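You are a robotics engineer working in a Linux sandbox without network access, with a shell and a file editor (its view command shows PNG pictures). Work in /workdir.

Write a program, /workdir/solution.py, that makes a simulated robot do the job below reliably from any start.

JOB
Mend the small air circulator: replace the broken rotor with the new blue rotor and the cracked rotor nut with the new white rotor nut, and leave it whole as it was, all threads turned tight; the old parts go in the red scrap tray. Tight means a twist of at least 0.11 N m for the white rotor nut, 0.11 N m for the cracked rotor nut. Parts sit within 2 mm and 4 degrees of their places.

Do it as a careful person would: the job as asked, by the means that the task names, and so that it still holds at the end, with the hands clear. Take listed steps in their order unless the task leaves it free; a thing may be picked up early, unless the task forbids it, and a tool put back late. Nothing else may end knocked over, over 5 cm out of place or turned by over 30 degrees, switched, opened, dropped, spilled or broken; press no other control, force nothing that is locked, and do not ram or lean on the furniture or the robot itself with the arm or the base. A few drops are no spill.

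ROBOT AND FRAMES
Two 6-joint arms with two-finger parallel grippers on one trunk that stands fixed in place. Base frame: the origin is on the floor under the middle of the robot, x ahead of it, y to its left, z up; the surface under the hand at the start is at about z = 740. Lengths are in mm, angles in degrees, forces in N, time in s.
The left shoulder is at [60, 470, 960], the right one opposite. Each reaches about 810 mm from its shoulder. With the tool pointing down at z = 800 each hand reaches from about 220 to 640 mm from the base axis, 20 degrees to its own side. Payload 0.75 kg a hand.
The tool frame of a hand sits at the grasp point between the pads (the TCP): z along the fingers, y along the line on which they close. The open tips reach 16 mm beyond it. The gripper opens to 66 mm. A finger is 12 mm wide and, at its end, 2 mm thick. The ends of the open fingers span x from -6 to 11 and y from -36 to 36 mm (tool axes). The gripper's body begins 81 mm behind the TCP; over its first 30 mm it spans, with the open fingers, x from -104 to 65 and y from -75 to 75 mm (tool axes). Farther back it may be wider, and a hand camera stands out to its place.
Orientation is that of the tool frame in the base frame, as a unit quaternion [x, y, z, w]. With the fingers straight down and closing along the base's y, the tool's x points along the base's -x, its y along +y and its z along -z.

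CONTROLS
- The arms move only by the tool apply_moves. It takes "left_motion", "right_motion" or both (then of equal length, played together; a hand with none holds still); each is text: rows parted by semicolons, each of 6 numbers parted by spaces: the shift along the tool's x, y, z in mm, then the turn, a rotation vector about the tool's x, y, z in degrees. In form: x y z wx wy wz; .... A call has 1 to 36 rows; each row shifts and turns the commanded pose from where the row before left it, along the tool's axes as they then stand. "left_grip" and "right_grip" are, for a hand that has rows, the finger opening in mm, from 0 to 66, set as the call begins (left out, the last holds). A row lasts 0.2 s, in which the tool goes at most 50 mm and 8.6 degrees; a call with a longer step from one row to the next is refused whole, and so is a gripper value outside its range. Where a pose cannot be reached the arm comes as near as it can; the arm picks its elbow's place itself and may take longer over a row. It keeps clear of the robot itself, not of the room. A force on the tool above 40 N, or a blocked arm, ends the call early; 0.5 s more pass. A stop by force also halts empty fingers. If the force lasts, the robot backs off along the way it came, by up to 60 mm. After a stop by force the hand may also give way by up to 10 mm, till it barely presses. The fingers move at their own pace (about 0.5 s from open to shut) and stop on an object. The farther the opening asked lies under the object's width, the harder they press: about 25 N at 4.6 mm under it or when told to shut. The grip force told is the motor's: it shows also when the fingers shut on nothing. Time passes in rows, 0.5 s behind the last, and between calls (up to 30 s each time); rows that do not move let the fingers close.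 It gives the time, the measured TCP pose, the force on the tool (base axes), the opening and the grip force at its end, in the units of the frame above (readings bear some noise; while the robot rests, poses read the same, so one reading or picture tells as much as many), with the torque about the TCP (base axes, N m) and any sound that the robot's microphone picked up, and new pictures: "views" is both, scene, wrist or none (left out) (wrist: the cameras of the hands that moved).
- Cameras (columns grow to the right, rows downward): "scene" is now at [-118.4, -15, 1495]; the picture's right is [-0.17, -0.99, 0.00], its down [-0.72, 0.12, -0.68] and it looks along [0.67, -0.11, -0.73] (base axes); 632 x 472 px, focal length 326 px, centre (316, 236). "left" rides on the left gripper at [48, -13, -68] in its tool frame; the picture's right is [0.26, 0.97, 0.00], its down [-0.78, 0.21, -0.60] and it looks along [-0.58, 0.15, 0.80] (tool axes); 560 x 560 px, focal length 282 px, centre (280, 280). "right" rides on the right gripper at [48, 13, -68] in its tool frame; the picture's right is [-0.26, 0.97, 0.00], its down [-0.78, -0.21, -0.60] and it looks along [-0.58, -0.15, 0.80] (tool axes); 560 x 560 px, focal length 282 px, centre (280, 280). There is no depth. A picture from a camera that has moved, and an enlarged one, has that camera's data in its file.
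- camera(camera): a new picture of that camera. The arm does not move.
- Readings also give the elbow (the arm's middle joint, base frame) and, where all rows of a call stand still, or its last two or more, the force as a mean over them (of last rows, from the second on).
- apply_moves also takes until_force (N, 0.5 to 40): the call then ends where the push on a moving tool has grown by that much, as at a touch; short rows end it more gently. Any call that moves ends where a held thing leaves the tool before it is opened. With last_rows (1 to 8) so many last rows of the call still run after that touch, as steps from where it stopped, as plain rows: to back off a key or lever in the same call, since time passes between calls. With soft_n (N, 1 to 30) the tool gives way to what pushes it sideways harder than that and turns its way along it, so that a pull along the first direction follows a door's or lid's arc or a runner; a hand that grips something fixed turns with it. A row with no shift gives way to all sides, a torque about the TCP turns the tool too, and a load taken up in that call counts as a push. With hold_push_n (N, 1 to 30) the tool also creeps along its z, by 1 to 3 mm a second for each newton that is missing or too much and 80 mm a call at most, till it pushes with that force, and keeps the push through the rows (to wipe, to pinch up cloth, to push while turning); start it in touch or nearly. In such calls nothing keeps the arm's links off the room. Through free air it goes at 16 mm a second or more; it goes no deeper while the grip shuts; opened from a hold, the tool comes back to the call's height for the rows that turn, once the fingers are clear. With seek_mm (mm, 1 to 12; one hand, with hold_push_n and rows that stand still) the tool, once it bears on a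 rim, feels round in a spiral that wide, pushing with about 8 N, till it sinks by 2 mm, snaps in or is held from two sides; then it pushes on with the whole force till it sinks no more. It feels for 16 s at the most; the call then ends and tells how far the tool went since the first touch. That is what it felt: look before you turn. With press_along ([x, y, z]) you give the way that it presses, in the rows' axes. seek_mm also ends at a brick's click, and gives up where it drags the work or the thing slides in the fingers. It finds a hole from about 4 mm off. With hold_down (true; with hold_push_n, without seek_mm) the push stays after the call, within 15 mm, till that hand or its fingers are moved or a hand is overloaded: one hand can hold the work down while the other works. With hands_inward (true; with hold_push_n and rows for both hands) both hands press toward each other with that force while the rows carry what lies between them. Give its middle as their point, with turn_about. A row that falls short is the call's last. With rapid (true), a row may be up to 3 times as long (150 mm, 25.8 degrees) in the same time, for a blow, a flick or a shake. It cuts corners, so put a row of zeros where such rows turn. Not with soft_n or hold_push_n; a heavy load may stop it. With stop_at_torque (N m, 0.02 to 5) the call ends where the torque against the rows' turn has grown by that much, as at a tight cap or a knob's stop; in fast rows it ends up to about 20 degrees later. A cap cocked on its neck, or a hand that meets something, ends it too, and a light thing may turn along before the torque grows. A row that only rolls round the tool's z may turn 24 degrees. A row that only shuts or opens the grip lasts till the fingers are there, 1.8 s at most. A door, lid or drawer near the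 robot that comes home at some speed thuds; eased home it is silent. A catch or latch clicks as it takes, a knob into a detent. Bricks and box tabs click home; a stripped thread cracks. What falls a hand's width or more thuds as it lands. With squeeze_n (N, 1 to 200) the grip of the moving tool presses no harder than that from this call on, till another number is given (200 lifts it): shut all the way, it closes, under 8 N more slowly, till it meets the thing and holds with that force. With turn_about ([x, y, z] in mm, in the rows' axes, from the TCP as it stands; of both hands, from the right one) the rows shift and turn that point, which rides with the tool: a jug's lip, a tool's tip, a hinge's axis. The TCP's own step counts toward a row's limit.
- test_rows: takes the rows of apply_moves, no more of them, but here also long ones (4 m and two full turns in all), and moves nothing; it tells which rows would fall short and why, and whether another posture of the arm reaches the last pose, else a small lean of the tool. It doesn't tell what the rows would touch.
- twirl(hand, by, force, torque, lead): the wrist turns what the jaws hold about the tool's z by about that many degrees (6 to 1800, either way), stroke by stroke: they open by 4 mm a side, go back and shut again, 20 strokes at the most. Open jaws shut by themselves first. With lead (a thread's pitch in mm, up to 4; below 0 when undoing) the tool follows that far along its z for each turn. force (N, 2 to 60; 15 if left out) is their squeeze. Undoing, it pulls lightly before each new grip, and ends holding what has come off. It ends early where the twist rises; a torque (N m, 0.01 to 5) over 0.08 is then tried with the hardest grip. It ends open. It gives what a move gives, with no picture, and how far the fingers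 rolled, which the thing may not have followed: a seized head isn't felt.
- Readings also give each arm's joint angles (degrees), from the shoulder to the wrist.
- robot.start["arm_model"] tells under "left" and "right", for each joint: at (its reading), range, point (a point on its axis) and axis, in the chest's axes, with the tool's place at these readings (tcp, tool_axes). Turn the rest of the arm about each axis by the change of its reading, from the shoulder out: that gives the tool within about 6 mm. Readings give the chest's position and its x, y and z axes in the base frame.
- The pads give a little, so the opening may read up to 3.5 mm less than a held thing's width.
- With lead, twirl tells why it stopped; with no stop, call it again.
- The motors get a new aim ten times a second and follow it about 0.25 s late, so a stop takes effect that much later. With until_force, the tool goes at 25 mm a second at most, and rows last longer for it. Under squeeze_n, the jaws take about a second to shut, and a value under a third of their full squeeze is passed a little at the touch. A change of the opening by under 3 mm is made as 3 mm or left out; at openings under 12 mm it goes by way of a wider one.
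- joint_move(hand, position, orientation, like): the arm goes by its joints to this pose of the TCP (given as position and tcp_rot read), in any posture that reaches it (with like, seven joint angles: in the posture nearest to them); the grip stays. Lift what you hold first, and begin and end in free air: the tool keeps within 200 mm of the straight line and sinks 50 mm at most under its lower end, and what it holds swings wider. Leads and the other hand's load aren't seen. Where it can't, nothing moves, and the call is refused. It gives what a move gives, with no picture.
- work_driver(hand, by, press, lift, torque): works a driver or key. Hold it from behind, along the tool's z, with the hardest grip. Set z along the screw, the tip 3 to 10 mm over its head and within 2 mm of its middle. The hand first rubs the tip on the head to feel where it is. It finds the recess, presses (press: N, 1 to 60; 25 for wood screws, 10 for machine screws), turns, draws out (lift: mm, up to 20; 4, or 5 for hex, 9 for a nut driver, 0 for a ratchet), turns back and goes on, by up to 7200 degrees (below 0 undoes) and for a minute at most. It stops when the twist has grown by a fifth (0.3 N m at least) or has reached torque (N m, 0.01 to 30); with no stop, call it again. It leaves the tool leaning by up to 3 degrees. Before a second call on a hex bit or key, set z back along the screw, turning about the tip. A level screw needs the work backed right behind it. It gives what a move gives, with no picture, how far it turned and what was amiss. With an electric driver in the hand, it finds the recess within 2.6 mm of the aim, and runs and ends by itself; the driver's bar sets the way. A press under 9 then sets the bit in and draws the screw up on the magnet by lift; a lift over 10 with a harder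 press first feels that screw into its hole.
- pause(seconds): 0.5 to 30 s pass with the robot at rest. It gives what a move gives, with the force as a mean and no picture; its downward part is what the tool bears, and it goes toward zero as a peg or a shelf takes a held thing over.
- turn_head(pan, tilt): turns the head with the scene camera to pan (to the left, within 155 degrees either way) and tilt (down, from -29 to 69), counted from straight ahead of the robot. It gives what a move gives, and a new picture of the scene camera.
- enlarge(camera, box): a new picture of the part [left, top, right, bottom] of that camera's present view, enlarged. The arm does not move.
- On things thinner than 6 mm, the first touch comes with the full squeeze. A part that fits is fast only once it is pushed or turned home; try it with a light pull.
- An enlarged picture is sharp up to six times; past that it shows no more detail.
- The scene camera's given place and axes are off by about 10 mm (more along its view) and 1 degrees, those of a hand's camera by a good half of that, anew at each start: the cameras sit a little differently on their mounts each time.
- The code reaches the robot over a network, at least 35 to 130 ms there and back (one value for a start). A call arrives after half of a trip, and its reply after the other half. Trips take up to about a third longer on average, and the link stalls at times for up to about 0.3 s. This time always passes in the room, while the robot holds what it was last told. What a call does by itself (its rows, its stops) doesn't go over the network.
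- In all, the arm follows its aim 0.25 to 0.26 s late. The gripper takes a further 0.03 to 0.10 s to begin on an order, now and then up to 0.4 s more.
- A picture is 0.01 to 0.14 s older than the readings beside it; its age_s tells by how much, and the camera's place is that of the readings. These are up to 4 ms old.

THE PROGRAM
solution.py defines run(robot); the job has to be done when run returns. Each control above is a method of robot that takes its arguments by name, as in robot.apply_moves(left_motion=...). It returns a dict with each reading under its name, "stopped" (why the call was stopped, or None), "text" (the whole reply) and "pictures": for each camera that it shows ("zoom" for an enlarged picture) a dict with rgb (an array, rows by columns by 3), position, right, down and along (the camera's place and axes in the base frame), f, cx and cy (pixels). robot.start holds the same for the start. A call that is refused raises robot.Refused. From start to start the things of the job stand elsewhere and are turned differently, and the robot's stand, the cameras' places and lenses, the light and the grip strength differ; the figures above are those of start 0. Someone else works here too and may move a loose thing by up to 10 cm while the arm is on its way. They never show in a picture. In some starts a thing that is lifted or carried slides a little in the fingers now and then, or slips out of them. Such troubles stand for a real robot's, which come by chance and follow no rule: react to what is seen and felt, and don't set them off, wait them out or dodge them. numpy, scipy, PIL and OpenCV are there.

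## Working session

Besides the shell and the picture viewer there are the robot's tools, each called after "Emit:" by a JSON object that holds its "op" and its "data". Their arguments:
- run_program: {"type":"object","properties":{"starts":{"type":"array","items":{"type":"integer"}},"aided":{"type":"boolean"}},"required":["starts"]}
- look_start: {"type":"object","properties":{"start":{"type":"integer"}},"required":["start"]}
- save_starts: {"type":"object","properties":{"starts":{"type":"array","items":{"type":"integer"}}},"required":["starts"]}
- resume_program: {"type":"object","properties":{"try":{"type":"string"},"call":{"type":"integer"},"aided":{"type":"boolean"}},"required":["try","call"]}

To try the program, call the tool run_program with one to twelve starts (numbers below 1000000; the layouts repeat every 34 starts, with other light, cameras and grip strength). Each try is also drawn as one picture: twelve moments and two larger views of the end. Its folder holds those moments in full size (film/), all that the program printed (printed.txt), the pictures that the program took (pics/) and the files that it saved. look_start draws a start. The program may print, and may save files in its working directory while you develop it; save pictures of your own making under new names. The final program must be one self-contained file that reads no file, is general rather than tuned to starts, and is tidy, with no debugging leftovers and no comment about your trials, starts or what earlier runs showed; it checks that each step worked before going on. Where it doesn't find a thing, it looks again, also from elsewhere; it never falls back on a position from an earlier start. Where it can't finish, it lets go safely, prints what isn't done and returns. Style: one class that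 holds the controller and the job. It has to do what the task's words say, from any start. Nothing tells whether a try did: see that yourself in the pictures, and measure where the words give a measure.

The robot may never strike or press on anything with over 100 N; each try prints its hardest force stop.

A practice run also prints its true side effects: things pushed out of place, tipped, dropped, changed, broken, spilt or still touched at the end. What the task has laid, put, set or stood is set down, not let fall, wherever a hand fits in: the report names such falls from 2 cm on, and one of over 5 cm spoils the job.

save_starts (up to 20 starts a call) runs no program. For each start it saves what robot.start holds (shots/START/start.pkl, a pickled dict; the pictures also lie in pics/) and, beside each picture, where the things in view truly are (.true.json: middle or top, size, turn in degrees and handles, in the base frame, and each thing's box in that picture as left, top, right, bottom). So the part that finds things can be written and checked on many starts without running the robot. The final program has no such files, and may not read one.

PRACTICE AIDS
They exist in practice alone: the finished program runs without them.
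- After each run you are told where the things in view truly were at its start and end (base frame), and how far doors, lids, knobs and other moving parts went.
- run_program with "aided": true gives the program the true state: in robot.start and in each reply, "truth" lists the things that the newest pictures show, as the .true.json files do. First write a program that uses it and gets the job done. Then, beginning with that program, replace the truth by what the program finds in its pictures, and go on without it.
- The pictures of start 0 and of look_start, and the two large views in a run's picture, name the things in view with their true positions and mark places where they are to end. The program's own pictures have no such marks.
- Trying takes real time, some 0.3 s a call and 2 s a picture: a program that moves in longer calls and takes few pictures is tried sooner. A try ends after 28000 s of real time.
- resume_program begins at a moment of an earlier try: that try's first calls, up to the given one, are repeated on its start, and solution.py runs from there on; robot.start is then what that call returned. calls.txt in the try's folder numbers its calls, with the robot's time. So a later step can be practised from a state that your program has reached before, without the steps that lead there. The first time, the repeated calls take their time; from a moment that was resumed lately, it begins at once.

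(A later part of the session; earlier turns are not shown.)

View /workdir/pics/m.png

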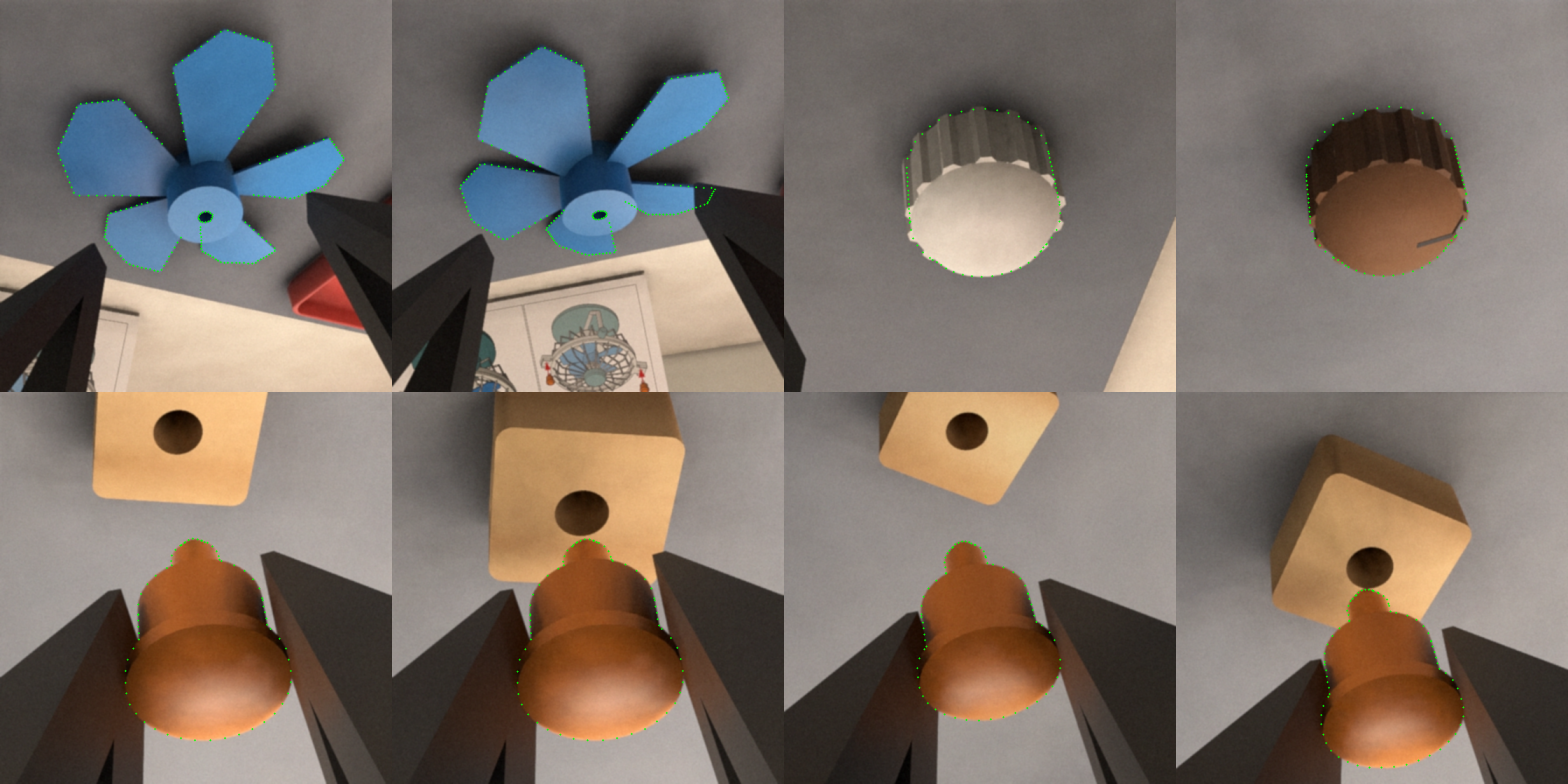

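```bash
cd /workdir; cat mk.sh; wc -l src/*.py dev/tail.py; cat src/head.py src/motion.py
```

```text
#!/bin/bash
# mk.sh experiment : build a development solution.py
cd /workdir; cat src/head.py src/motion.py src/vision.py src/parts.py $(ls src/job.py 2>/dev/null) dev/tail.py dev/$1.py > solution.py; python3 -m py_compile solution.py
  142 src/head.py
  211 src/motion.py
   23 src/parts.py
  229 src/vision.py
   80 dev/tail.py
  685 total
"""Mend the small air circulator: exchange its rotor and rotor nut, and close it again.

Places are given in the work frame: its origin is on the parts board under the fan's
shaft, its axes run along the board's edges. Each arm is calibrated against the fan
with its own camera, and every part is measured in the hand before it is fitted.
"""
from types import SimpleNamespace

import cv2
import numpy as np
from numpy.linalg import inv, norm
from scipy.spatial.transform import Rotation

# The arms: the six joints in use, their friction and sag (degrees) and stiffness (N mm / degree).
JOINTS = [0, 1, 3, 4, 5, 6]
FRICTION = np.array([0.25, 0.55, 0.55, 0.1, 0.15, 0.25])
SAG = np.array([0, -0.85, -0.5, 0, 0, 0])
STIFFNESS = np.array([750, 4600, 3950, 180, 650, 180])
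# Calibration: the camera on the hand (6), the joint offsets (6) and the arm's mount (6).
FIT_SPREAD = np.array([6, 6, 6, 0.7, 0.7, 0.7, 1, 1, 1, 3, 3, 3, 18, 18, 8, 1, 1, 1])
VIEW_NOISE = np.array([0.2, 0.2, 0.2, 0.06, 0.06, 0.06])
BOARD_HEIGHT = 749
UP = np.array([0.0, 0.0, 1.0])

# Colours, as weights on the white-balanced red, green and blue.
WHITE = np.array([1, 1, 1]) / 3
DARK = -WHITE
PALE = np.array([0.0, 0.0, 1.0])
ORANGE = np.array([1.0, 0.0, -1.0])
BLUE = -ORANGE
TEAL = np.array([-1.0, 1.0, 0.0])
RED = -TEAL
YELLOW = np.array([0.0, 1.0, -1.0])

# The things, in the work frame or, for loose parts, as (radius, height) over their foot.
BOARD = np.array([[-185, -310], [145, 440]])
HOLDERS = [np.array([-130, -185, 12.5]), np.array([-130, -245, 12.5])]
PIN_SEATS = [np.array([0, -92, 93.0]), np.array([0, 92, 93.0])]
GUARD_SEAT = np.array([0, 0, 94.0])
ROTOR_SEAT = np.array([0, 0, 72.0])
NUT_SEAT = np.array([0, 0, 100.0])
FINGER_EDGES = np.array([[[7.8, 1.8, 16], [14.2, 9.5, -10]],
                         [[6.0, 0, 16], [-2.0, 0, 16]],
                         [[-2.0, 0, 16], [-10, 0, -30]]])
FINGER_HULL = np.array([[-4, -1, 18], [9, -1, 18], [9, 5, 18], [-17, -1, -50], [27, -1, -50],
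                        [27, 55, -45], [-17, 55, -45]])


def frame(position=(0, 0, 0), rotation=np.eye(3)):
    pose = np.eye(4)
    pose[:3, :3] = rotation
    pose[:3, 3] = position
    return pose


def spin(degrees):
    return cv2.Rodrigues(np.radians(np.asarray(degrees, float)))[0]


def nudge(step):
    """The pose for a shift in mm and a rotation vector in degrees."""
    return frame(step[:3], spin(step[3:6]))


def step_of(pose):
    return np.r_[pose[:3, 3], Rotation.from_matrix(pose[:3, :3]).as_rotvec(degrees=True)]


def carry(pose, points):
    return np.asarray(points, float) @ pose[:3, :3].T + pose[:3, 3]


def bearing(vector):
    return np.degrees(np.arctan2(vector[1], vector[0]))


def along(heading):
    return np.array([np.cos(np.radians(heading)), np.sin(np.radians(heading)), 0])


def aim(position, heading, lean=0):
    """A tool pose with the fingers down, leaning and looking toward the heading."""
    return frame(position, spin([0, 0, heading]) @ spin([0, -lean, 0]) @ np.diag([-1.0, 1, -1]))


def shifted(pose, shift):
    return frame(shift) @ pose


def slopes(function, x):
    """The value of a function and its numerical Jacobian."""
    value = function(x)
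    return value, np.array([(function(x + 1e-3 * unit) - value) / 1e-3 for unit in np.eye(len(x))]).T


# An outline has one row for each edge point: place, tangent, outward direction, colour inside.
def ring(centre, radius, colour, count=32):
    angles = np.arange(count) * 2 * np.pi / count
    out = np.c_[np.cos(angles), np.sin(angles), np.zeros(count)]
    return np.c_[centre + radius * out, np.cross(UP, out), out, np.tile(colour, (count, 1))]


def edge(start, end, out, colour, count):
    start, end = np.asarray(start, float), np.asarray(end, float)
    places = start + np.outer((np.arange(count) + 0.5) / count, end - start)
    return np.c_[places, np.tile(np.r_[(end - start) / norm(end - start), out, colour], (count, 1))]


def silhouette(profile, eye, colour, foot=(0, 0, 0)):
    """The outline of an upright turned part as seen from the eye."""
    profile, eye = np.array(profile, float), eye - foot
    rows = [ring(UP * height, radius, colour, int(16 + 2 * radius)) for radius, height in profile]
    for (r0, z0), (r1, z1) in zip(profile, profile[1:]):
        cosine = (r0 + (r1 - r0) * (eye[2] - z0) / max(z1 - z0, 1e-3)) / max(norm(eye[:2]), 1e-3)
        for side in (1, -1) if z1 - z0 > 2 and abs(cosine) < 0.98 else ():
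            out = along(bearing(eye) + side * np.degrees(np.arccos(cosine)))
            rows.append(edge(out * r0 + UP * z0, out * r1 + UP * z1, out, colour, int(z1 - z0)))
    rows = np.vstack(rows)
    heights = np.union1d(profile[:, 1], np.arange(profile[0, 1], profile[-1, 1], 0.5))
    rays = rows[:, :3] - eye
    crossings = eye[:2] + rays[:, None, :2] * ((heights - eye[2]) / rays[:, 2:])[..., None]
    rows = rows[(norm(crossings, axis=2) > np.interp(heights, profile[:, 1], profile[:, 0]) - 0.03).all(1)]
    rows[:, :3] += foot
    return rows


class Setback(Exception):
    """A step of the job did not work."""


class Mender:
    """The controller of both arms, and the job."""

    def __init__(self, robot):
        self.robot = robot
        self.now = robot.start
        self.origin = np.array([0.0, 0.0, BOARD_HEIGHT])
        self.arms = [self.make_arm("left", 1), self.make_arm("right", -1)]
        self.left, self.right = self.arms
        self.greys = {}
        self.make_parts()

    # ------------------------------------------------------------------ kinematics

    def make_arm(self, name, side):
        model = self.now["arm_model"][name]
        axes, points = np.array(model["axis"])[JOINTS], np.array(model["point"])[JOINTS]
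        shoulder = np.r_[points[0, :2], points[1, 2]]
        tool_axes = Rotation.from_matrix(np.transpose(model["tool_axes"])).as_matrix()
        lens = Rotation.from_euler("ZYX", [90 - side * 14.87, 0, -36.62], degrees=True).as_matrix()
        arm = SimpleNamespace(
            name=name, side=side, at=np.array(model["at"])[JOINTS], limits=np.array(model["range"])[JOINTS],
            axes=axes / norm(axes, axis=1)[:, None], points=points - shoulder,
            shoulder=shoulder + np.round(self.now["chest position"]),
            tool=frame(model["tcp"] - shoulder, tool_axes), lens=frame([47.7, -side * 13.5, -68.4], lens),
            fit=np.zeros(18), doubt=np.diag(FIT_SPREAD ** 2), views=[], sag=SAG.copy(), held=None, in_step=False)
        self.read_arm(arm)
        arm.command = arm.q + arm.sag
        return arm

    @staticmethod
    def forward(arm, q, jacobian=False):
        """The tool's pose from the shoulder; on request also its change for each degree of a joint."""
        pose, axes, points = np.eye(4), [], []
        for axis, point, turn in zip(arm.axes, arm.points, q - arm.at):
            axes.append(pose[:3, :3] @ axis)
            points.append(carry(pose, point))
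            rotation = spin(axis * turn)
            pose = pose @ frame(point - rotation @ point, rotation)
        pose = pose @ arm.tool
        if jacobian:
            return pose, np.vstack([np.radians(np.cross(axes, pose[:3, 3] - points)).T, np.transpose(axes)])
        return pose

    def inverse(self, arm, goal, q):
        for _ in range(40):
            pose, jacobian = self.forward(arm, q, True)
            error = np.r_[goal[:3, 3] - pose[:3, 3], step_of(goal @ inv(pose))[3:]]
            change = np.linalg.solve(jacobian, error)
            largest = np.abs(change).max()
            q = q + change * min(1, 15 / (largest + 1e-9))
            q[2] = max(q[2], 12)
            if largest < 0.01:
                return q
        return None

    def read_arm(self, arm):
        """Take the joints from the last reply; its tool pose tells them more finely than its angles."""
        angles = np.array(self.now[arm.name + "_joint angles"])[JOINTS]
        pose = frame(self.now[arm.name + "_position"] - arm.shoulder,
                     Rotation.from_quat(self.now[arm.name + "_tcp_rot"]).as_matrix())
        fine = self.inverse(arm, pose, angles)
        arm.q = fine if fine is not None and np.abs(fine - angles).max() < 0.6 else angles
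        arm.gap = self.now[arm.name + "_finger_gap"]

    def mount(self, arm, fit=None):
        return frame(arm.shoulder - self.origin) @ nudge((arm.fit if fit is None else fit)[12:])

    def tool(self, arm, q=None, fit=None):
        """Where the tool truly is, in the work frame."""
        q, fit = arm.q if q is None else q, arm.fit if fit is None else fit
        return self.mount(arm, fit) @ self.forward(arm, q + fit[6:12])

    @staticmethod
    def lens(arm, fit):
        return shifted(arm.lens, fit[:3]) @ frame(rotation=spin(fit[3:6]))

    def azimuth(self, arm, place):
        return bearing(place - self.mount(arm)[:3, 3])

    def joints_for(self, arm, pose):
        """The joint angles that put the tool at this pose, or None where the arm can't reach it well."""
        goal = inv(self.mount(arm)) @ pose
        wrist = carry(goal, [0, 0, -200])
        if not 190 < norm(wrist) < 594:
            return None
        q = np.array([bearing(wrist), 15, 80, 0, 70, 0])
        q[5] = bearing(self.forward(arm, q)[:3, :3].T @ goal[:3, 0]) * np.sign(arm.axes[5] @ arm.tool[:3, 2])
        q = self.inverse(arm, goal, q)
        if q is None:
            return None
        q = q - arm.fit[6:12]
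        return q if (q > arm.limits[:, 0] + 4).all() and (q < arm.limits[:, 1] - 4).all() else None

    # ------------------------------------------------------------------ moving

    def call(self, control, **arguments):
        reply = getattr(self.robot, control)(**arguments)
        if "left_position" in reply:
            self.now = reply
            for arm in self.arms:
                self.read_arm(arm)
        return reply

    def play(self, arm, commands, grip=None, **options):
        """Command these joint angles, one a row. Tells whether all rows ran."""
        if grip is not None:
            options[arm.name + "_grip"] = float(grip)
        for first in range(0, len(commands), 36):
            batch = commands[first:first + 36]
            poses = [self.forward(arm, q) for q in [arm.command, *batch]]
            rows = [" ".join("%.3f" % v for v in step_of(inv(a) @ b)) for a, b in zip(poses, poses[1:])]
            arm.command = batch[-1]
            if self.call("apply_moves", **{arm.name + "_motion": ";".join(rows)}, **options)["stopped"]:
                self.lose_command(arm)
                return False
        return True

    @staticmethod
    def lose_command(arm):
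        """The robot has moved the arm by itself, so the commanded pose is only roughly known."""
        arm.command = arm.q + arm.sag
        arm.in_step = False

    def regain_command(self, arm):
        """In free air, give the arm an absolute command again."""
        if not arm.in_step:
            pose = shifted(self.forward(arm, arm.command), arm.shoulder)
            self.call("joint_move", hand=arm.name, position=pose[:3, 3].tolist(),
                      orientation=Rotation.from_matrix(pose[:3, :3]).as_quat().tolist())
            arm.in_step = True

    def move(self, arm, pose, pace=22, free=True, **options):
        """Go straight to the pose, leading each joint by its sag and friction. Pace is in mm a row."""
        goal = self.joints_for(arm, pose)
        if goal is None:
            raise Setback("the %s arm can't reach a place it needs" % arm.name)
        start, end = self.forward(arm, arm.q)[:3, 3], self.forward(arm, goal)[:3, 3]
        length, turn = norm(end - start), np.abs(goal - arm.q).max()
        count = int(max(2, np.sqrt(length * 12 / pace), length / pace, turn / 4) + 0.99)
        path = [arm.q]
        for share in (1 - np.cos(np.pi * np.arange(1, count + 1) / count)) / 2:
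            blend = arm.q + share * (goal - arm.q)
            q = self.inverse(arm, frame(start + share * (end - start), self.forward(arm, blend)[:3, :3]), blend)
            path.append(blend if q is None else q)
        return self.follow(arm, path, free, **options)

    def follow(self, arm, path, free=False, wound=0, **options):
        """Run through these joint angles. In free air, learn the arm's sag from where it ends."""
        lead = np.clip(arm.command - arm.q - arm.sag, -FRICTION, FRICTION)
        commands = []
        for before, q in zip(path, path[1:]):
            lead = np.clip(lead + 8 * (q - before), -FRICTION, FRICTION)
            commands.append(q + arm.sag + lead + wound)
        if not self.play(arm, self.spaced(arm, commands, 3 if options.get("rapid") else 1), **options):
            return False
        if free and arm.in_step:
            sure = np.abs(lead) >= FRICTION
            arm.sag = arm.sag + 0.6 * sure * np.clip(path[-1] - arm.q, -0.8, 0.8) * [0, 1, 1, 0, 0, 0]
        return True

    def spaced(self, arm, commands, haste=1):
        """Put in further rows wherever a step would be too long for one."""
        rows, last = [], arm.command
        for q in commands:
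            step = step_of(inv(self.forward(arm, last)) @ self.forward(arm, q))
            rows.extend(np.linspace(last, q, int(max(norm(step[:3]) / 42, norm(step[3:]) / 7.5) / haste) + 2)[1:])
            last = q
        return rows

    def travel(self, arm, pose, height=200, **options):
        """Rise to a safe height, cross over, and come down to the pose."""
        here = self.tool(arm)
        if here[2, 3] < height - 15:
            self.move(arm, self.raised(arm, here, height), free=False)
        self.regain_command(arm)
        if pose[2, 3] < height - 15:
            self.move(arm, self.raised(arm, pose, height), **options)
        if not self.move(arm, pose, **options):
            raise Setback("the %s arm was stopped on its way" % arm.name)

    def raised(self, arm, pose, height):
        """The pose brought to this height, leaning outward as far as the reach needs."""
        place = np.r_[pose[:2, 3], height]
        hinge = along(self.azimuth(arm, place) - 90)
        for lean in range(0, 41, 2):
            high = frame(place, spin(hinge * lean) @ pose[:3, :3])
            if self.joints_for(arm, high) is not None:
                break
        return high

    def creep(self, arm, point, goal, force=(0, 0, 0), **options):
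        """One fine step of a point on the tool, by waist, shoulder and wrist alone.

        The other joints stay stuck in their friction, so they add no error. With a force,
        each joint is also wound up by its share of it.
        """
        pose, jacobian = self.forward(arm, arm.q + arm.fit[6:12], True)
        lever = pose[:3, :3] @ point
        jacobian = self.mount(arm)[:3, :3] @ (jacobian[:3] + np.radians(np.cross(jacobian[3:].T, lever)).T)
        change = np.zeros(6)
        used = [0, 1, 4]
        change[used] = np.linalg.solve(jacobian[:, used], goal - carry(self.tool(arm), point))
        wound = np.degrees(jacobian.T @ force) / STIFFNESS
        lead = FRICTION * np.clip(change / [0.05, 0.1, 1, 1, 0.2, 1], -1, 1)
        command = arm.q + change + arm.sag + lead + wound
        return self.play(arm, self.spaced(arm, [command]), **options)

    def settle(self, arm, point, goal, slack=0.6, tries=10):
        """Bring a point on the tool to the goal in free air. Gives the sideways error that is left."""
        for _ in range(tries):
            error = carry(self.tool(arm), point) - goal
            if norm(error[:2]) < slack and abs(error[2]) < 1.2:
                break
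            self.creep(arm, point, goal)
        return norm((carry(self.tool(arm), point) - goal)[:2])

    def set_grip(self, arm, opening, **options):
        self.play(arm, [arm.command], grip=opening, **options)

    def park(self, arm):
        self.travel(arm, aim(arm.shoulder - self.origin + [260, 0, 50], 0), grip=66)
```

```bash
cd /workdir; cat src/vision.py src/parts.py
```

```text
    # ------------------------------------------------------------------ seeing

    def picture(self, camera, box=None):
        """A new white-balanced picture, in which the board's grey is about one."""
        if box is None:
            shot = self.call("camera", camera=camera)["pictures"][camera]
        else:
            shot = self.call("enlarge", camera=camera, box=[int(v) for v in box])["pictures"]["zoom"]
        return self.develop(camera, shot)

    def develop(self, camera, shot):
        image = cv2.GaussianBlur(shot["rgb"].astype(np.float32), (0, 0), 0.7)
        if camera not in self.greys:
            pixels = image[::4, ::4].reshape(-1, 3)
            level = pixels.mean(1)
            pixels = pixels[(level > 60) & (level < 215)]
            tint = np.ptp(pixels, axis=1) / pixels.mean(1)
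            self.greys[camera] = np.median(pixels[tint <= np.percentile(tint, 30)], axis=0)
        axes = Rotation.from_matrix(np.transpose([shot["right"], shot["down"], shot["along"]])).as_matrix()
        return SimpleNamespace(image=image / self.greys[camera], focal=shot["f"], camera=camera,
                               centre=np.array([shot["cx"], shot["cy"]]), size=np.array(image.shape[1::-1]),
                               pose=frame(shot["position"] - self.origin, axes),
                               hidden=np.zeros(image.shape[:2], np.uint8))

    def look(self, arm, box=None):
        """A picture from the hand's camera, with its calibrated pose and the fingers masked."""
        return self.place_view(arm, self.picture(arm.name, box))

    def place_view(self, arm, view):
        lens = self.lens(arm, arm.fit)
        view.pose, view.q = self.tool(arm) @ lens, arm.q
        for side in (1, -1):
            corners = carry(inv(lens), (FINGER_HULL + [0, arm.gap / 2, 0]) * [1, side, 1])
            corners[:, 2] = np.maximum(corners[:, 2], 5)
            cv2.fillConvexPoly(view.hidden, cv2.convexHull(self.project(view, corners).astype(np.int32)), 1)
        return view

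    @staticmethod
    def project(view, points):
        """Pixels for points given in the camera's frame."""
        return points[..., :2] / np.maximum(points[..., 2:], 1) * view.focal + view.centre

    @staticmethod
    def sample(image, pixels):
        pixels = np.clip(pixels - 0.5, -9, 9999).astype(np.float32)
        return cv2.remap(image, pixels, None, cv2.INTER_LINEAR, borderMode=cv2.BORDER_REPLICATE)

    def shown(self, view, pixels):
        """Which pixels lie in the picture and clear of the fingers."""
        inside = ((pixels > 3) & (pixels < view.size - 3)).all(-1)
        index = np.clip(pixels, 0, view.size - 1).astype(int)
        return inside & (view.hidden[index[..., 1], index[..., 0]] == 0)

    def take_grey(self, view):
        """Renew the white balance from the bare board, wherever the view shows enough of it."""
        x, y = np.meshgrid(np.arange(-165, 130, 8.0), np.arange(-290, 260, 8.0))
        pixels = self.project(view, carry(inv(view.pose), np.dstack([x, y, 0 * x])))
        colours = self.sample(view.image, pixels)[self.shown(view, pixels) & (np.hypot(x, y) > 130)]
        tints = np.log(colours + 0.02) - np.log(colours + 0.02).mean(1, keepdims=True)
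        colours = colours[(np.abs(tints).max(1) < 0.2) & (colours.mean(1) > 0.5) & (colours.mean(1) < 1.5)]
        if len(colours) > 150:
            grey = np.median(colours, axis=0)
            self.greys[view.camera] = self.greys[view.camera] * grey
            view.image = view.image / grey

    def blob_map(self, view, colour, centre, radius, span, cell=2.0):
        """How well a level disc of this colour and size stands out, on a grid around the centre."""
        margin = int(3 * radius / cell)
        steps = np.arange(-int(span / cell) - margin, int(span / cell) + margin + 1) * cell
        x, y = np.meshgrid(steps, steps)
        places = np.dstack([x, y, 0 * x]) + centre
        pixels = self.project(view, carry(inv(view.pose), places))
        layer = self.sample(view.image, pixels) @ colour
        score = (cv2.GaussianBlur(layer, (0, 0), 0.55 * radius / cell)
                 - cv2.GaussianBlur(layer, (0, 0), 1.4 * radius / cell)) * self.shown(view, pixels)
        return score[margin:-margin, margin:-margin], places[margin:-margin, margin:-margin]

    def find_edges(self, view, relative, outline, reach):
        """Search across each point of the outline for the place where its colour ends."""
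        points = carry(relative, outline[:, :3])
        pixels = self.project(view, points)
        tangents, outs = (self.project(view, points + 0.01 * outline[:, k:k + 3] @ relative[:3, :3].T) - pixels
                          for k in (3, 6))
        normals = np.c_[-tangents[:, 1], tangents[:, 0]] / (norm(tangents, axis=1)[:, None] + 1e-12)
        normals *= np.sign((outs * normals).sum(1))[:, None]
        offsets = np.arange(-reach - 3, reach + 3.01, 0.5)
        colours = self.sample(view.image, pixels[:, None] + normals[:, None] * offsets[:, None])
        profiles = (colours * outline[:, None, 9:]).sum(2)
        drops = (profiles[:, :-6] - profiles[:, 6:])[:, 3:-3]
        best = (drops * (1 - 0.3 * (offsets[6:-6] / reach) ** 2)).argmax(1)
        window = best[:, None] + np.arange(2, 11)
        weights = np.maximum(np.take_along_axis(-np.gradient(profiles, axis=1), window, 1), 0) ** 2 + 1e-12
        found = pixels + normals * ((weights * offsets[window]).sum(1) / weights.sum(1))[:, None]
        visible = self.shown(view, pixels) & (points[:, 2] > 15)
        return found, normals, visible, visible & (drops.max(1) > 0.07) & self.shown(view, found)

    def match(self, view, relative, shape, spread, reach, start=None):
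        """Fit a shape's pose in the camera's frame to the edges in the view.

        The spread (deviations or a covariance, in the shape's frame) tells how sure the given pose is.
        """
        prior = inv(spread if np.ndim(spread) == 2 else np.diag(np.square(spread)))
        step = np.zeros(6) if start is None else start
        reaches = [max(2.0, reach * 0.65 ** k) for k in range(int(np.log(reach / 2) / 0.43) + 3)]
        for reach in reaches:
            outline = shape(inv(relative @ nudge(step))[:3, 3])
            found, normals, visible, good = self.find_edges(view, relative @ nudge(step), outline, reach)

            def misses(x):
                pixels = self.project(view, carry(relative @ nudge(x), outline[good, :3]))
                return ((pixels - found[good]) * normals[good]).sum(1)

            scale = max(0.5, reach / 5)
            for _ in range(4):
                miss, jacobian = slopes(misses, step)
                weights = 1 / (scale ** 2 + miss ** 2) / 3
                information = jacobian.T @ (jacobian * weights[:, None])
                step = step - np.linalg.solve(information + prior, jacobian.T @ (weights * miss) + prior @ step)
        pose = relative @ nudge(step)
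        miss, jacobian = slopes(lambda x: misses(step_of(nudge(step) @ nudge(x))), np.zeros(6))
        weights = 1 / (scale ** 2 + miss ** 2) / 3
        hits = int((np.abs(miss) < 1).sum())
        return SimpleNamespace(pose=pose, hits=hits, share=hits / max(visible.sum(), 1), odds=step @ prior @ step,
                               information=jacobian.T @ (jacobian * weights[:, None]),
                               gradient=jacobian.T @ (weights * miss))

    # ------------------------------------------------------------------ calibrating

    def seen_from(self, arm, q, fit):
        """The work frame in the camera's frame; without joint angles, the tool's frame in it."""
        lens = self.lens(arm, fit)
        return inv(lens if q is None else self.tool(arm, q, fit) @ lens)

    def expected(self, arm, q):
        """What seen_from gives with the present calibration, and the covariance of that."""
        relative = self.seen_from(arm, q, arm.fit)
        jacobian = slopes(lambda fit: step_of(inv(relative) @ self.seen_from(arm, q, fit)), arm.fit)[1]
        return relative, jacobian @ arm.doubt @ jacobian.T + self.view_noise(relative, q)

    @staticmethod
    def view_noise(relative, q):
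        """The scatter that no calibration explains, as a covariance in the seen frame."""
        if q is None:
            return np.diag(np.square([0.4, 0.4, 0.4, 0.4, 0.4, 0.4]))
        ahead = relative.copy()
        ahead[2, 3] -= 80
        jacobian = slopes(lambda x: step_of(inv(ahead) @ nudge(x) @ ahead), np.zeros(6))[1]
        return jacobian @ np.diag(VIEW_NOISE ** 2) @ jacobian.T

    def learn(self, arm, q, result):
        """Add a matched view to the arm's calibration, and fit the calibration to all views."""
        damping = inv(np.eye(6) + result.information @ self.view_noise(result.pose, q))
        arm.views.append((q, inv(result.pose), damping @ result.information, damping @ result.gradient))
        for _ in range(2):
            information, gradient = np.diag(FIT_SPREAD ** -2), arm.fit / FIT_SPREAD ** 2
            for q, back, weight, pull in arm.views:
                miss, jacobian = slopes(lambda fit: step_of(back @ self.seen_from(arm, q, fit)), arm.fit)
                information = information + jacobian.T @ weight @ jacobian
                gradient = gradient + jacobian.T @ (weight @ miss + pull)
            arm.doubt = inv(information)
            arm.fit = arm.fit - arm.doubt @ gradient

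    def sight_fingers(self, arm, view):
        """Find the camera's place on the hand from the outline of the open fingers."""
        outline = np.vstack([
            edge(*(ends + [0, arm.gap / 2, 0]) * [1, side, 1], np.multiply(out, [1, side, 1]), DARK, count)
            for ends, out, count in zip(FINGER_EDGES, ([1, 1, 0], [0, -1, 1], [-1, -1, 0]), (20, 6, 30))
            for side in (1, -1)])
        shade = SimpleNamespace(**vars(view))
        shade.image, shade.hidden = np.minimum(view.image, 0.75), 0 * view.hidden
        relative, spread = self.expected(arm, None)
        result = max((self.match(shade, relative, lambda eye: outline, spread, reach) for reach in (60, 35, 15)),
                     key=lambda result: result.hits)
        if result.share > 0.75:
            self.learn(arm, None, result)
        return result

    def sight_fan(self, arm, view=None):
        """Match the fan and the board in a view from the hand, and learn from it. Tells whether it fitted."""
        view = view or self.look(arm)
        self.take_grey(view)
        relative, spread = self.expected(arm, view.q)
        marks = self.fixed_outline(view.pose[:3, 3])[::5, :3]
        marks = marks[self.shown(view, self.project(view, carry(relative, marks)))]
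        if len(marks) < 6:
            return None
        jacobian = slopes(lambda x: self.project(view, carry(relative @ nudge(x), marks)).ravel(), np.zeros(6))[1]
        blur = np.sqrt(np.percentile(((jacobian @ spread) * jacobian).sum(1), 80))
        start = self.first_guess(view, relative, spread) if blur > 3 and self.closed() else None
        result = self.match(view, relative, self.fixed_outline, 2 * spread, np.clip(3 * blur, 5, 12), start)
        if result.hits > 40 and result.share > 0.5 and result.odds < 25:
            self.learn(arm, view.q, result)
            result.used = True
        return result

    def first_guess(self, view, relative, spread):
        """A first step toward the fan's pose in the view, from the coloured hub and pins."""
        marks, pixels = [], []
        for colour, centre, radius in self.coloured_marks():
            score, places = self.blob_map(view, colour, centre, radius, 55, 1.5)
            best = np.unravel_index(score.argmax(), score.shape)
            if score[best] > 0.12:
                marks.append(centre)
                pixels.append(self.project(view, carry(relative, places[best])))
        step = np.zeros(6)
        for scale in (40, 20, 10, 5, 3, 3) if marks else ():
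            miss, jacobian = slopes(
                lambda x: (self.project(view, carry(relative @ nudge(x), marks)) - pixels).ravel(), step)
            weights = np.repeat(1 / (1 + (norm(miss.reshape(-1, 2), axis=1) / scale) ** 2), 2) / 9
            step = step - np.linalg.solve(jacobian.T @ (jacobian * weights[:, None]) + inv(spread),
                                          jacobian.T @ (weights * miss) + inv(spread) @ step)
        return step

    @staticmethod
    def coloured_marks():
        return [(TEAL, GUARD_SEAT + 39 * UP, 21)] + [(ORANGE, seat + 21 * UP, 9) for seat in PIN_SEATS]

    def find_fan(self):
        """Find the fan with the head's camera and put the work frame there."""
        self.call("turn_head", pan=-8, tilt=50)
        view = self.picture("scene", [96, 71, 536, 401])
        middle = np.array([480.0, -130, 0])
        maps = [self.blob_map(view, colour, centre + middle, radius, 280, 3)
                for colour, centre, radius in self.coloured_marks()]
        score = np.prod([np.clip(score, 0, 0.4) for score, _ in maps], axis=0)
        best = np.unravel_index(score.argmax(), score.shape)
        self.origin = self.origin + maps[0][1][best] * [1, 1, 0]
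        return score[best] ** (1 / 3)

    # ------------------------------------------------------------------ the parts

    def make_parts(self):
        self.pins = [SimpleNamespace(name="guard pin", pose=frame(seat), fitted=True) for seat in PIN_SEATS]
        self.guard = SimpleNamespace(name="guard", pose=frame(GUARD_SEAT), fitted=True)

    def closed(self):
        return self.guard.fitted and all(pin.fitted for pin in self.pins)

    def fixed_outline(self, eye):
        """The edges of all that stands at a known place just now."""
        (x0, y0), (x1, y1) = BOARD
        rows = [edge([x1, y0, 0], [x1, y1, 0], [1, 0, 0], DARK, 75),
                edge([x0, y0, 0], [x1, y0, 0], [0, -1, 0], DARK, 33),
                edge([x0, y1, 0], [x1, y1, 0], [0, 1, 0], DARK, 33)]
        rows += [ring(hole, 2.75, DARK, 12) for hole in HOLDERS]
        if self.guard.fitted:
            rows += [ring(105.6 * UP, 82.1, WHITE, 120), silhouette([(20.9, 130), (20.9, 135.6)], eye, TEAL)]
        for pin, seat in zip(self.pins, PIN_SEATS):
            if pin.fitted:
                rows.append(silhouette([(8.5, 22), (8.5, 24.3)], eye, ORANGE, seat))
        return np.vstack(rows)
```

```bash
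cd /workdir; cat dev/tail.py; cat dev/x7.py; ls dev
```

```text
import pickle, sys, time, traceback
np.set_printoptions(precision=2,suppress=True,linewidth=200)
class Logged:
    def __init__(self, robot):
        self._r=robot; self.start=robot.start; self.Refused=robot.Refused
        self.log=[('start',{},self._strip(robot.start),None)]; self.tag=None
    def _strip(self,r):
        d=dict(r)
        if d.get('pictures'): d['pictures']={c:{k:v for k,v in p.items() if k!='rgb'} for c,p in d['pictures'].items()}
        return d
    def __getattr__(self,n):
        f=getattr(self._r,n)
        def g(**k):
            r=f(**k); self.log.append((n,k,self._strip(r),self.tag))
            if r.get('stopped'): print('  STOP',len(self.log)-1,n,r['stopped'])
            return r
        return g
    def save(self): pickle.dump(self.log,open('log.pkl','wb'))
def dump(s,name='state'):
    pickle.dump({k:v for k,v in vars(s).items() if k not in('robot','now') and not callable(v)},open(name+'.pkl','wb'));print('dump',name,'at call',len(s.robot.log)-1,'t',s.now['t'])
def load(s,f):
    vars(s).update(pickle.load(open('/workdir/runs/'+f+'.pkl','rb')))
def truth(s,name):
    return [(np.array(t['centre'])-s.true0,t['yaw'],t['tilt']) for t in s.robot.log[-1][2].get('truth',[]) if t['name']==name and 'centre' in t]
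def run(robot):
    r=Logged(robot); out=sys.stdout; sys.stdout=open('out.txt','w',buffering=1); t0=time.time()
    try: main(Mender(r))
    except Exception: traceback.print_exc(file=sys.stdout)
    finally: print('real time',round(time.time()-t0),'cpu',round(time.process_time()));r.save(); sys.stdout.close(); sys.stdout=out
def show(r): return None if r is None else (r.hits,round(float(r.share),2),round(float(r.odds),1),getattr(r,'used',False))
def zoom(s,a,place,half=70,tag=None):
    v=SimpleNamespace(focal=281.5,centre=np.array([280,280]));u=s.project(v,carry(inv(s.tool(a)@s.lens(a,a.fit)),place))
    u=np.clip(u,half,560-half);return snap(s,a,tag,[u[0]-half,u[1]-half,u[0]+half,u[1]+half])
def snap(s,a,tag,box=None):
    v=s.look(a,box);v.tool=s.tool(a);v.gap=arm_gap=a.gap
    if tag:
        cv2.imwrite('v_'+tag+'.png',np.clip(v.image*s.greys[a.name],0,255)[...,::-1].astype(np.uint8));pickle.dump({k:x for k,x in vars(v).items() if k!='image'}|{'grey':s.greys[a.name]},open('v_'+tag+'.pkl','wb'))
    return v
def st(s,a,p=np.zeros(3)):
    return '%d pt %s lag %s F %s M %s gap %.1f/%.0f'%(len(s.robot.log)-1,carry(s.tool(a),p),a.command-a.q-a.sag,np.array(s.now[a.name+'_wrist_force']),np.array(s.now[a.name+'_ft_torque']),a.gap,s.now[a.name+'_finger_force'])
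def holding(p,point,heading,lean):
    return aim(p,heading,lean)@frame(-np.array(point,float))
def tr(s,*names):
    s.call('camera',camera='scene');return ' | '.join(str([(p.round(1).tolist(),y,t) for p,y,t in truth(s,n)]) for n in names)
def wind(s,a,q,point,force):
    pose,J=s.forward(a,q+a.fit[6:12],True);J=J[:3]+np.radians(np.cross(J[3:].T,pose[:3,:3]@point)).T
    return np.degrees(J.T@force)/STIFFNESS
def calib(s,a,views):
    az=s.azimuth(a,np.zeros(3))
    for i,(turn,back,z,lean) in enumerate(views):
        for pull in range(0,300,10):
            T=aim(z*UP-back*along(az+turn)-pull*along(az),az+turn,lean)
            if s.joints_for(a,T) is not None: break
        s.travel(a,T,grip=66);v=s.look(a)
        if i==0: s.take_grey(v);print('fingers',show(s.sight_fingers(a,v)),a.fit[:6]);v.hidden[:]=0;s.place_view(a,v)
        print(i,show(s.sight_fan(a,v)),end=' ')
    print(a.fit)
RV=[(0,70,250,0),(0,50,200,20),(70,60,200,0),(-70,60,200,0)]
LV=[(0,170,250,5),(0,120,220,25),(40,150,200,5)]
def begin(s):
    s.true0=np.array([t['centre'] for t in s.now['truth'] if t['name']=='small fan body'][0])*[1,1,0]+[0,0,749]
    for a in s.arms: s.park(a)
    print(s.find_fan(),s.origin,s.true0)
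def tp(s,name):
    s.call('camera',camera='scene');return truth(s,name)
def around(s,a,place,tag,half,views):
    "zoom pictures of a place from several headings: (heading,lean,distance along camera axis)"
    for i,(hd,lean,d) in enumerate(views):
        T=holding(place,carry(a.lens,[0,-d*0.25,d]),hd,lean)
        if s.joints_for(a,T) is None: print('no reach',tag,i);continue
        s.travel(a,T,height=max(170,T[2,3]),grip=66) if i==0 else s.move(a,T)
        zoom(s,a,place,half,'%s%d'%(tag,i))
def sweep(s,a,P,G,h0,h1,lean=0,**o):
    return s.follow(a,[s.joints_for(a,holding(P,G,h,lean)) for h in np.linspace(h0,h1,int(abs(h1-h0)/(21 if o.get('rapid') else 7))+2)],**o)
def tw(s,a,P,G,h0,h1,lean=0,wound=0,step=21,**o):
    qs=[s.joints_for(a,holding(P,G,h,lean))+a.sag+wound for h in np.linspace(h0,h1,int(abs(h1-h0)/step)+2)[1:]]
    return s.play(a,s.spaced(a,qs,3 if step>7 else 1),**(dict(rapid=True) if step>7 else {}),**o)
def midplanes(P,*TG):
    A=np.array([T[:2,1] for T,G in TG]);b=np.array([T[:2,1]@(carry(T,G)-P)[:2] for T,G in TG]);return P+np.r_[np.linalg.solve(A.T@A+.2*np.eye(2),A.T@b),0]
def touch(s,a,place,hd):
    tip=np.array([2,0,16.]);s.travel(a,holding(place+12*UP,tip,hd,0),height=180,grip=0);s.move(a,holding(place+5*UP,tip,hd,0));zs=[]
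    for k in range(12):
        s.play(a,[a.command+wind(s,a,a.q,tip,-1.0*UP)*[0,1,0,0,0,0]*1.3]);zs.append(carry(s.tool(a),tip)[2]-place[2])
        if k>3 and zs[-4]-zs[-1]<.5 and s.now['right_wrist_force'][2]>6: break
    print('touch',place,np.array(zs),s.now['right_wrist_force'][2]);s.touches.append((a.q.copy(),place[2]))
def main(s):
    s.touches=[];begin(s);a=s.right;n=[0];look=s.look
    def saving(arm,box=None):
        v=look(arm,box);v.gap=arm.gap;tag='%02d'%n[0];n[0]+=1
        cv2.imwrite('v_'+tag+'.png',np.clip(v.image*s.greys[arm.name],0,255)[...,::-1].astype(np.uint8));pickle.dump({k:x for k,x in vars(v).items() if k!='image'}|{'grey':s.greys[arm.name]},open('v_'+tag+'.pkl','wb'));return v
    s.look=saving
    calib(s,a,RV);az=s.azimuth(a,np.zeros(3))
    around(s,a,136*UP,'',140,[(az,10,130),(az+70,10,130),(az-70,10,130),(az,35,130)]) if 0 else None
    for place,half,views in ((136*UP,200,[(az,5,130),(az+70,5,130),(az-70,5,130),(az,30,130)]),(HOLDERS[1],90,[(0,0,130),(70,0,130),(-70,0,130),(10,30,130)]),(PIN_SEATS[0]+20*UP,90,[(0,10,130),(-70,10,130),(90,10,130)])):
        for i,(hd,lean,d) in enumerate(views):
            T=holding(place,carry(a.lens,[0,-d*0.25,d]),hd,lean)
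            if s.joints_for(a,T) is None: continue
            s.travel(a,T,height=max(180,T[2,3])) if i==0 else s.move(a,T)
            zoom(s,a,place,half)
    touch(s,a,np.array([-60,-270,0.]),0)
    if s.joints_for(a,aim(165*UP,az)) is not None: touch(s,a,136*UP,az)
    s.move(a,shifted(s.tool(a),30*UP),free=False);dump(s)
a1.py
a2.py
a3.py
a4.py
a5.py
a6.py
a7.py
ba.pkl
ba.py
ba2.pkl
ba2.py
base.py
core0.py
e1.py
e2.py
e3.py
e4.py
e5.py
e6.py
fan0.pkl
fan0.py
fing.pkl
fing.py
g1.py
geo.py
he.pkl
kin.py
logger.py
t.py
tail.py
vis0.py
x1.py
x2.py
x3.py
x4.py
x5.py
x6.py
x7.py
```

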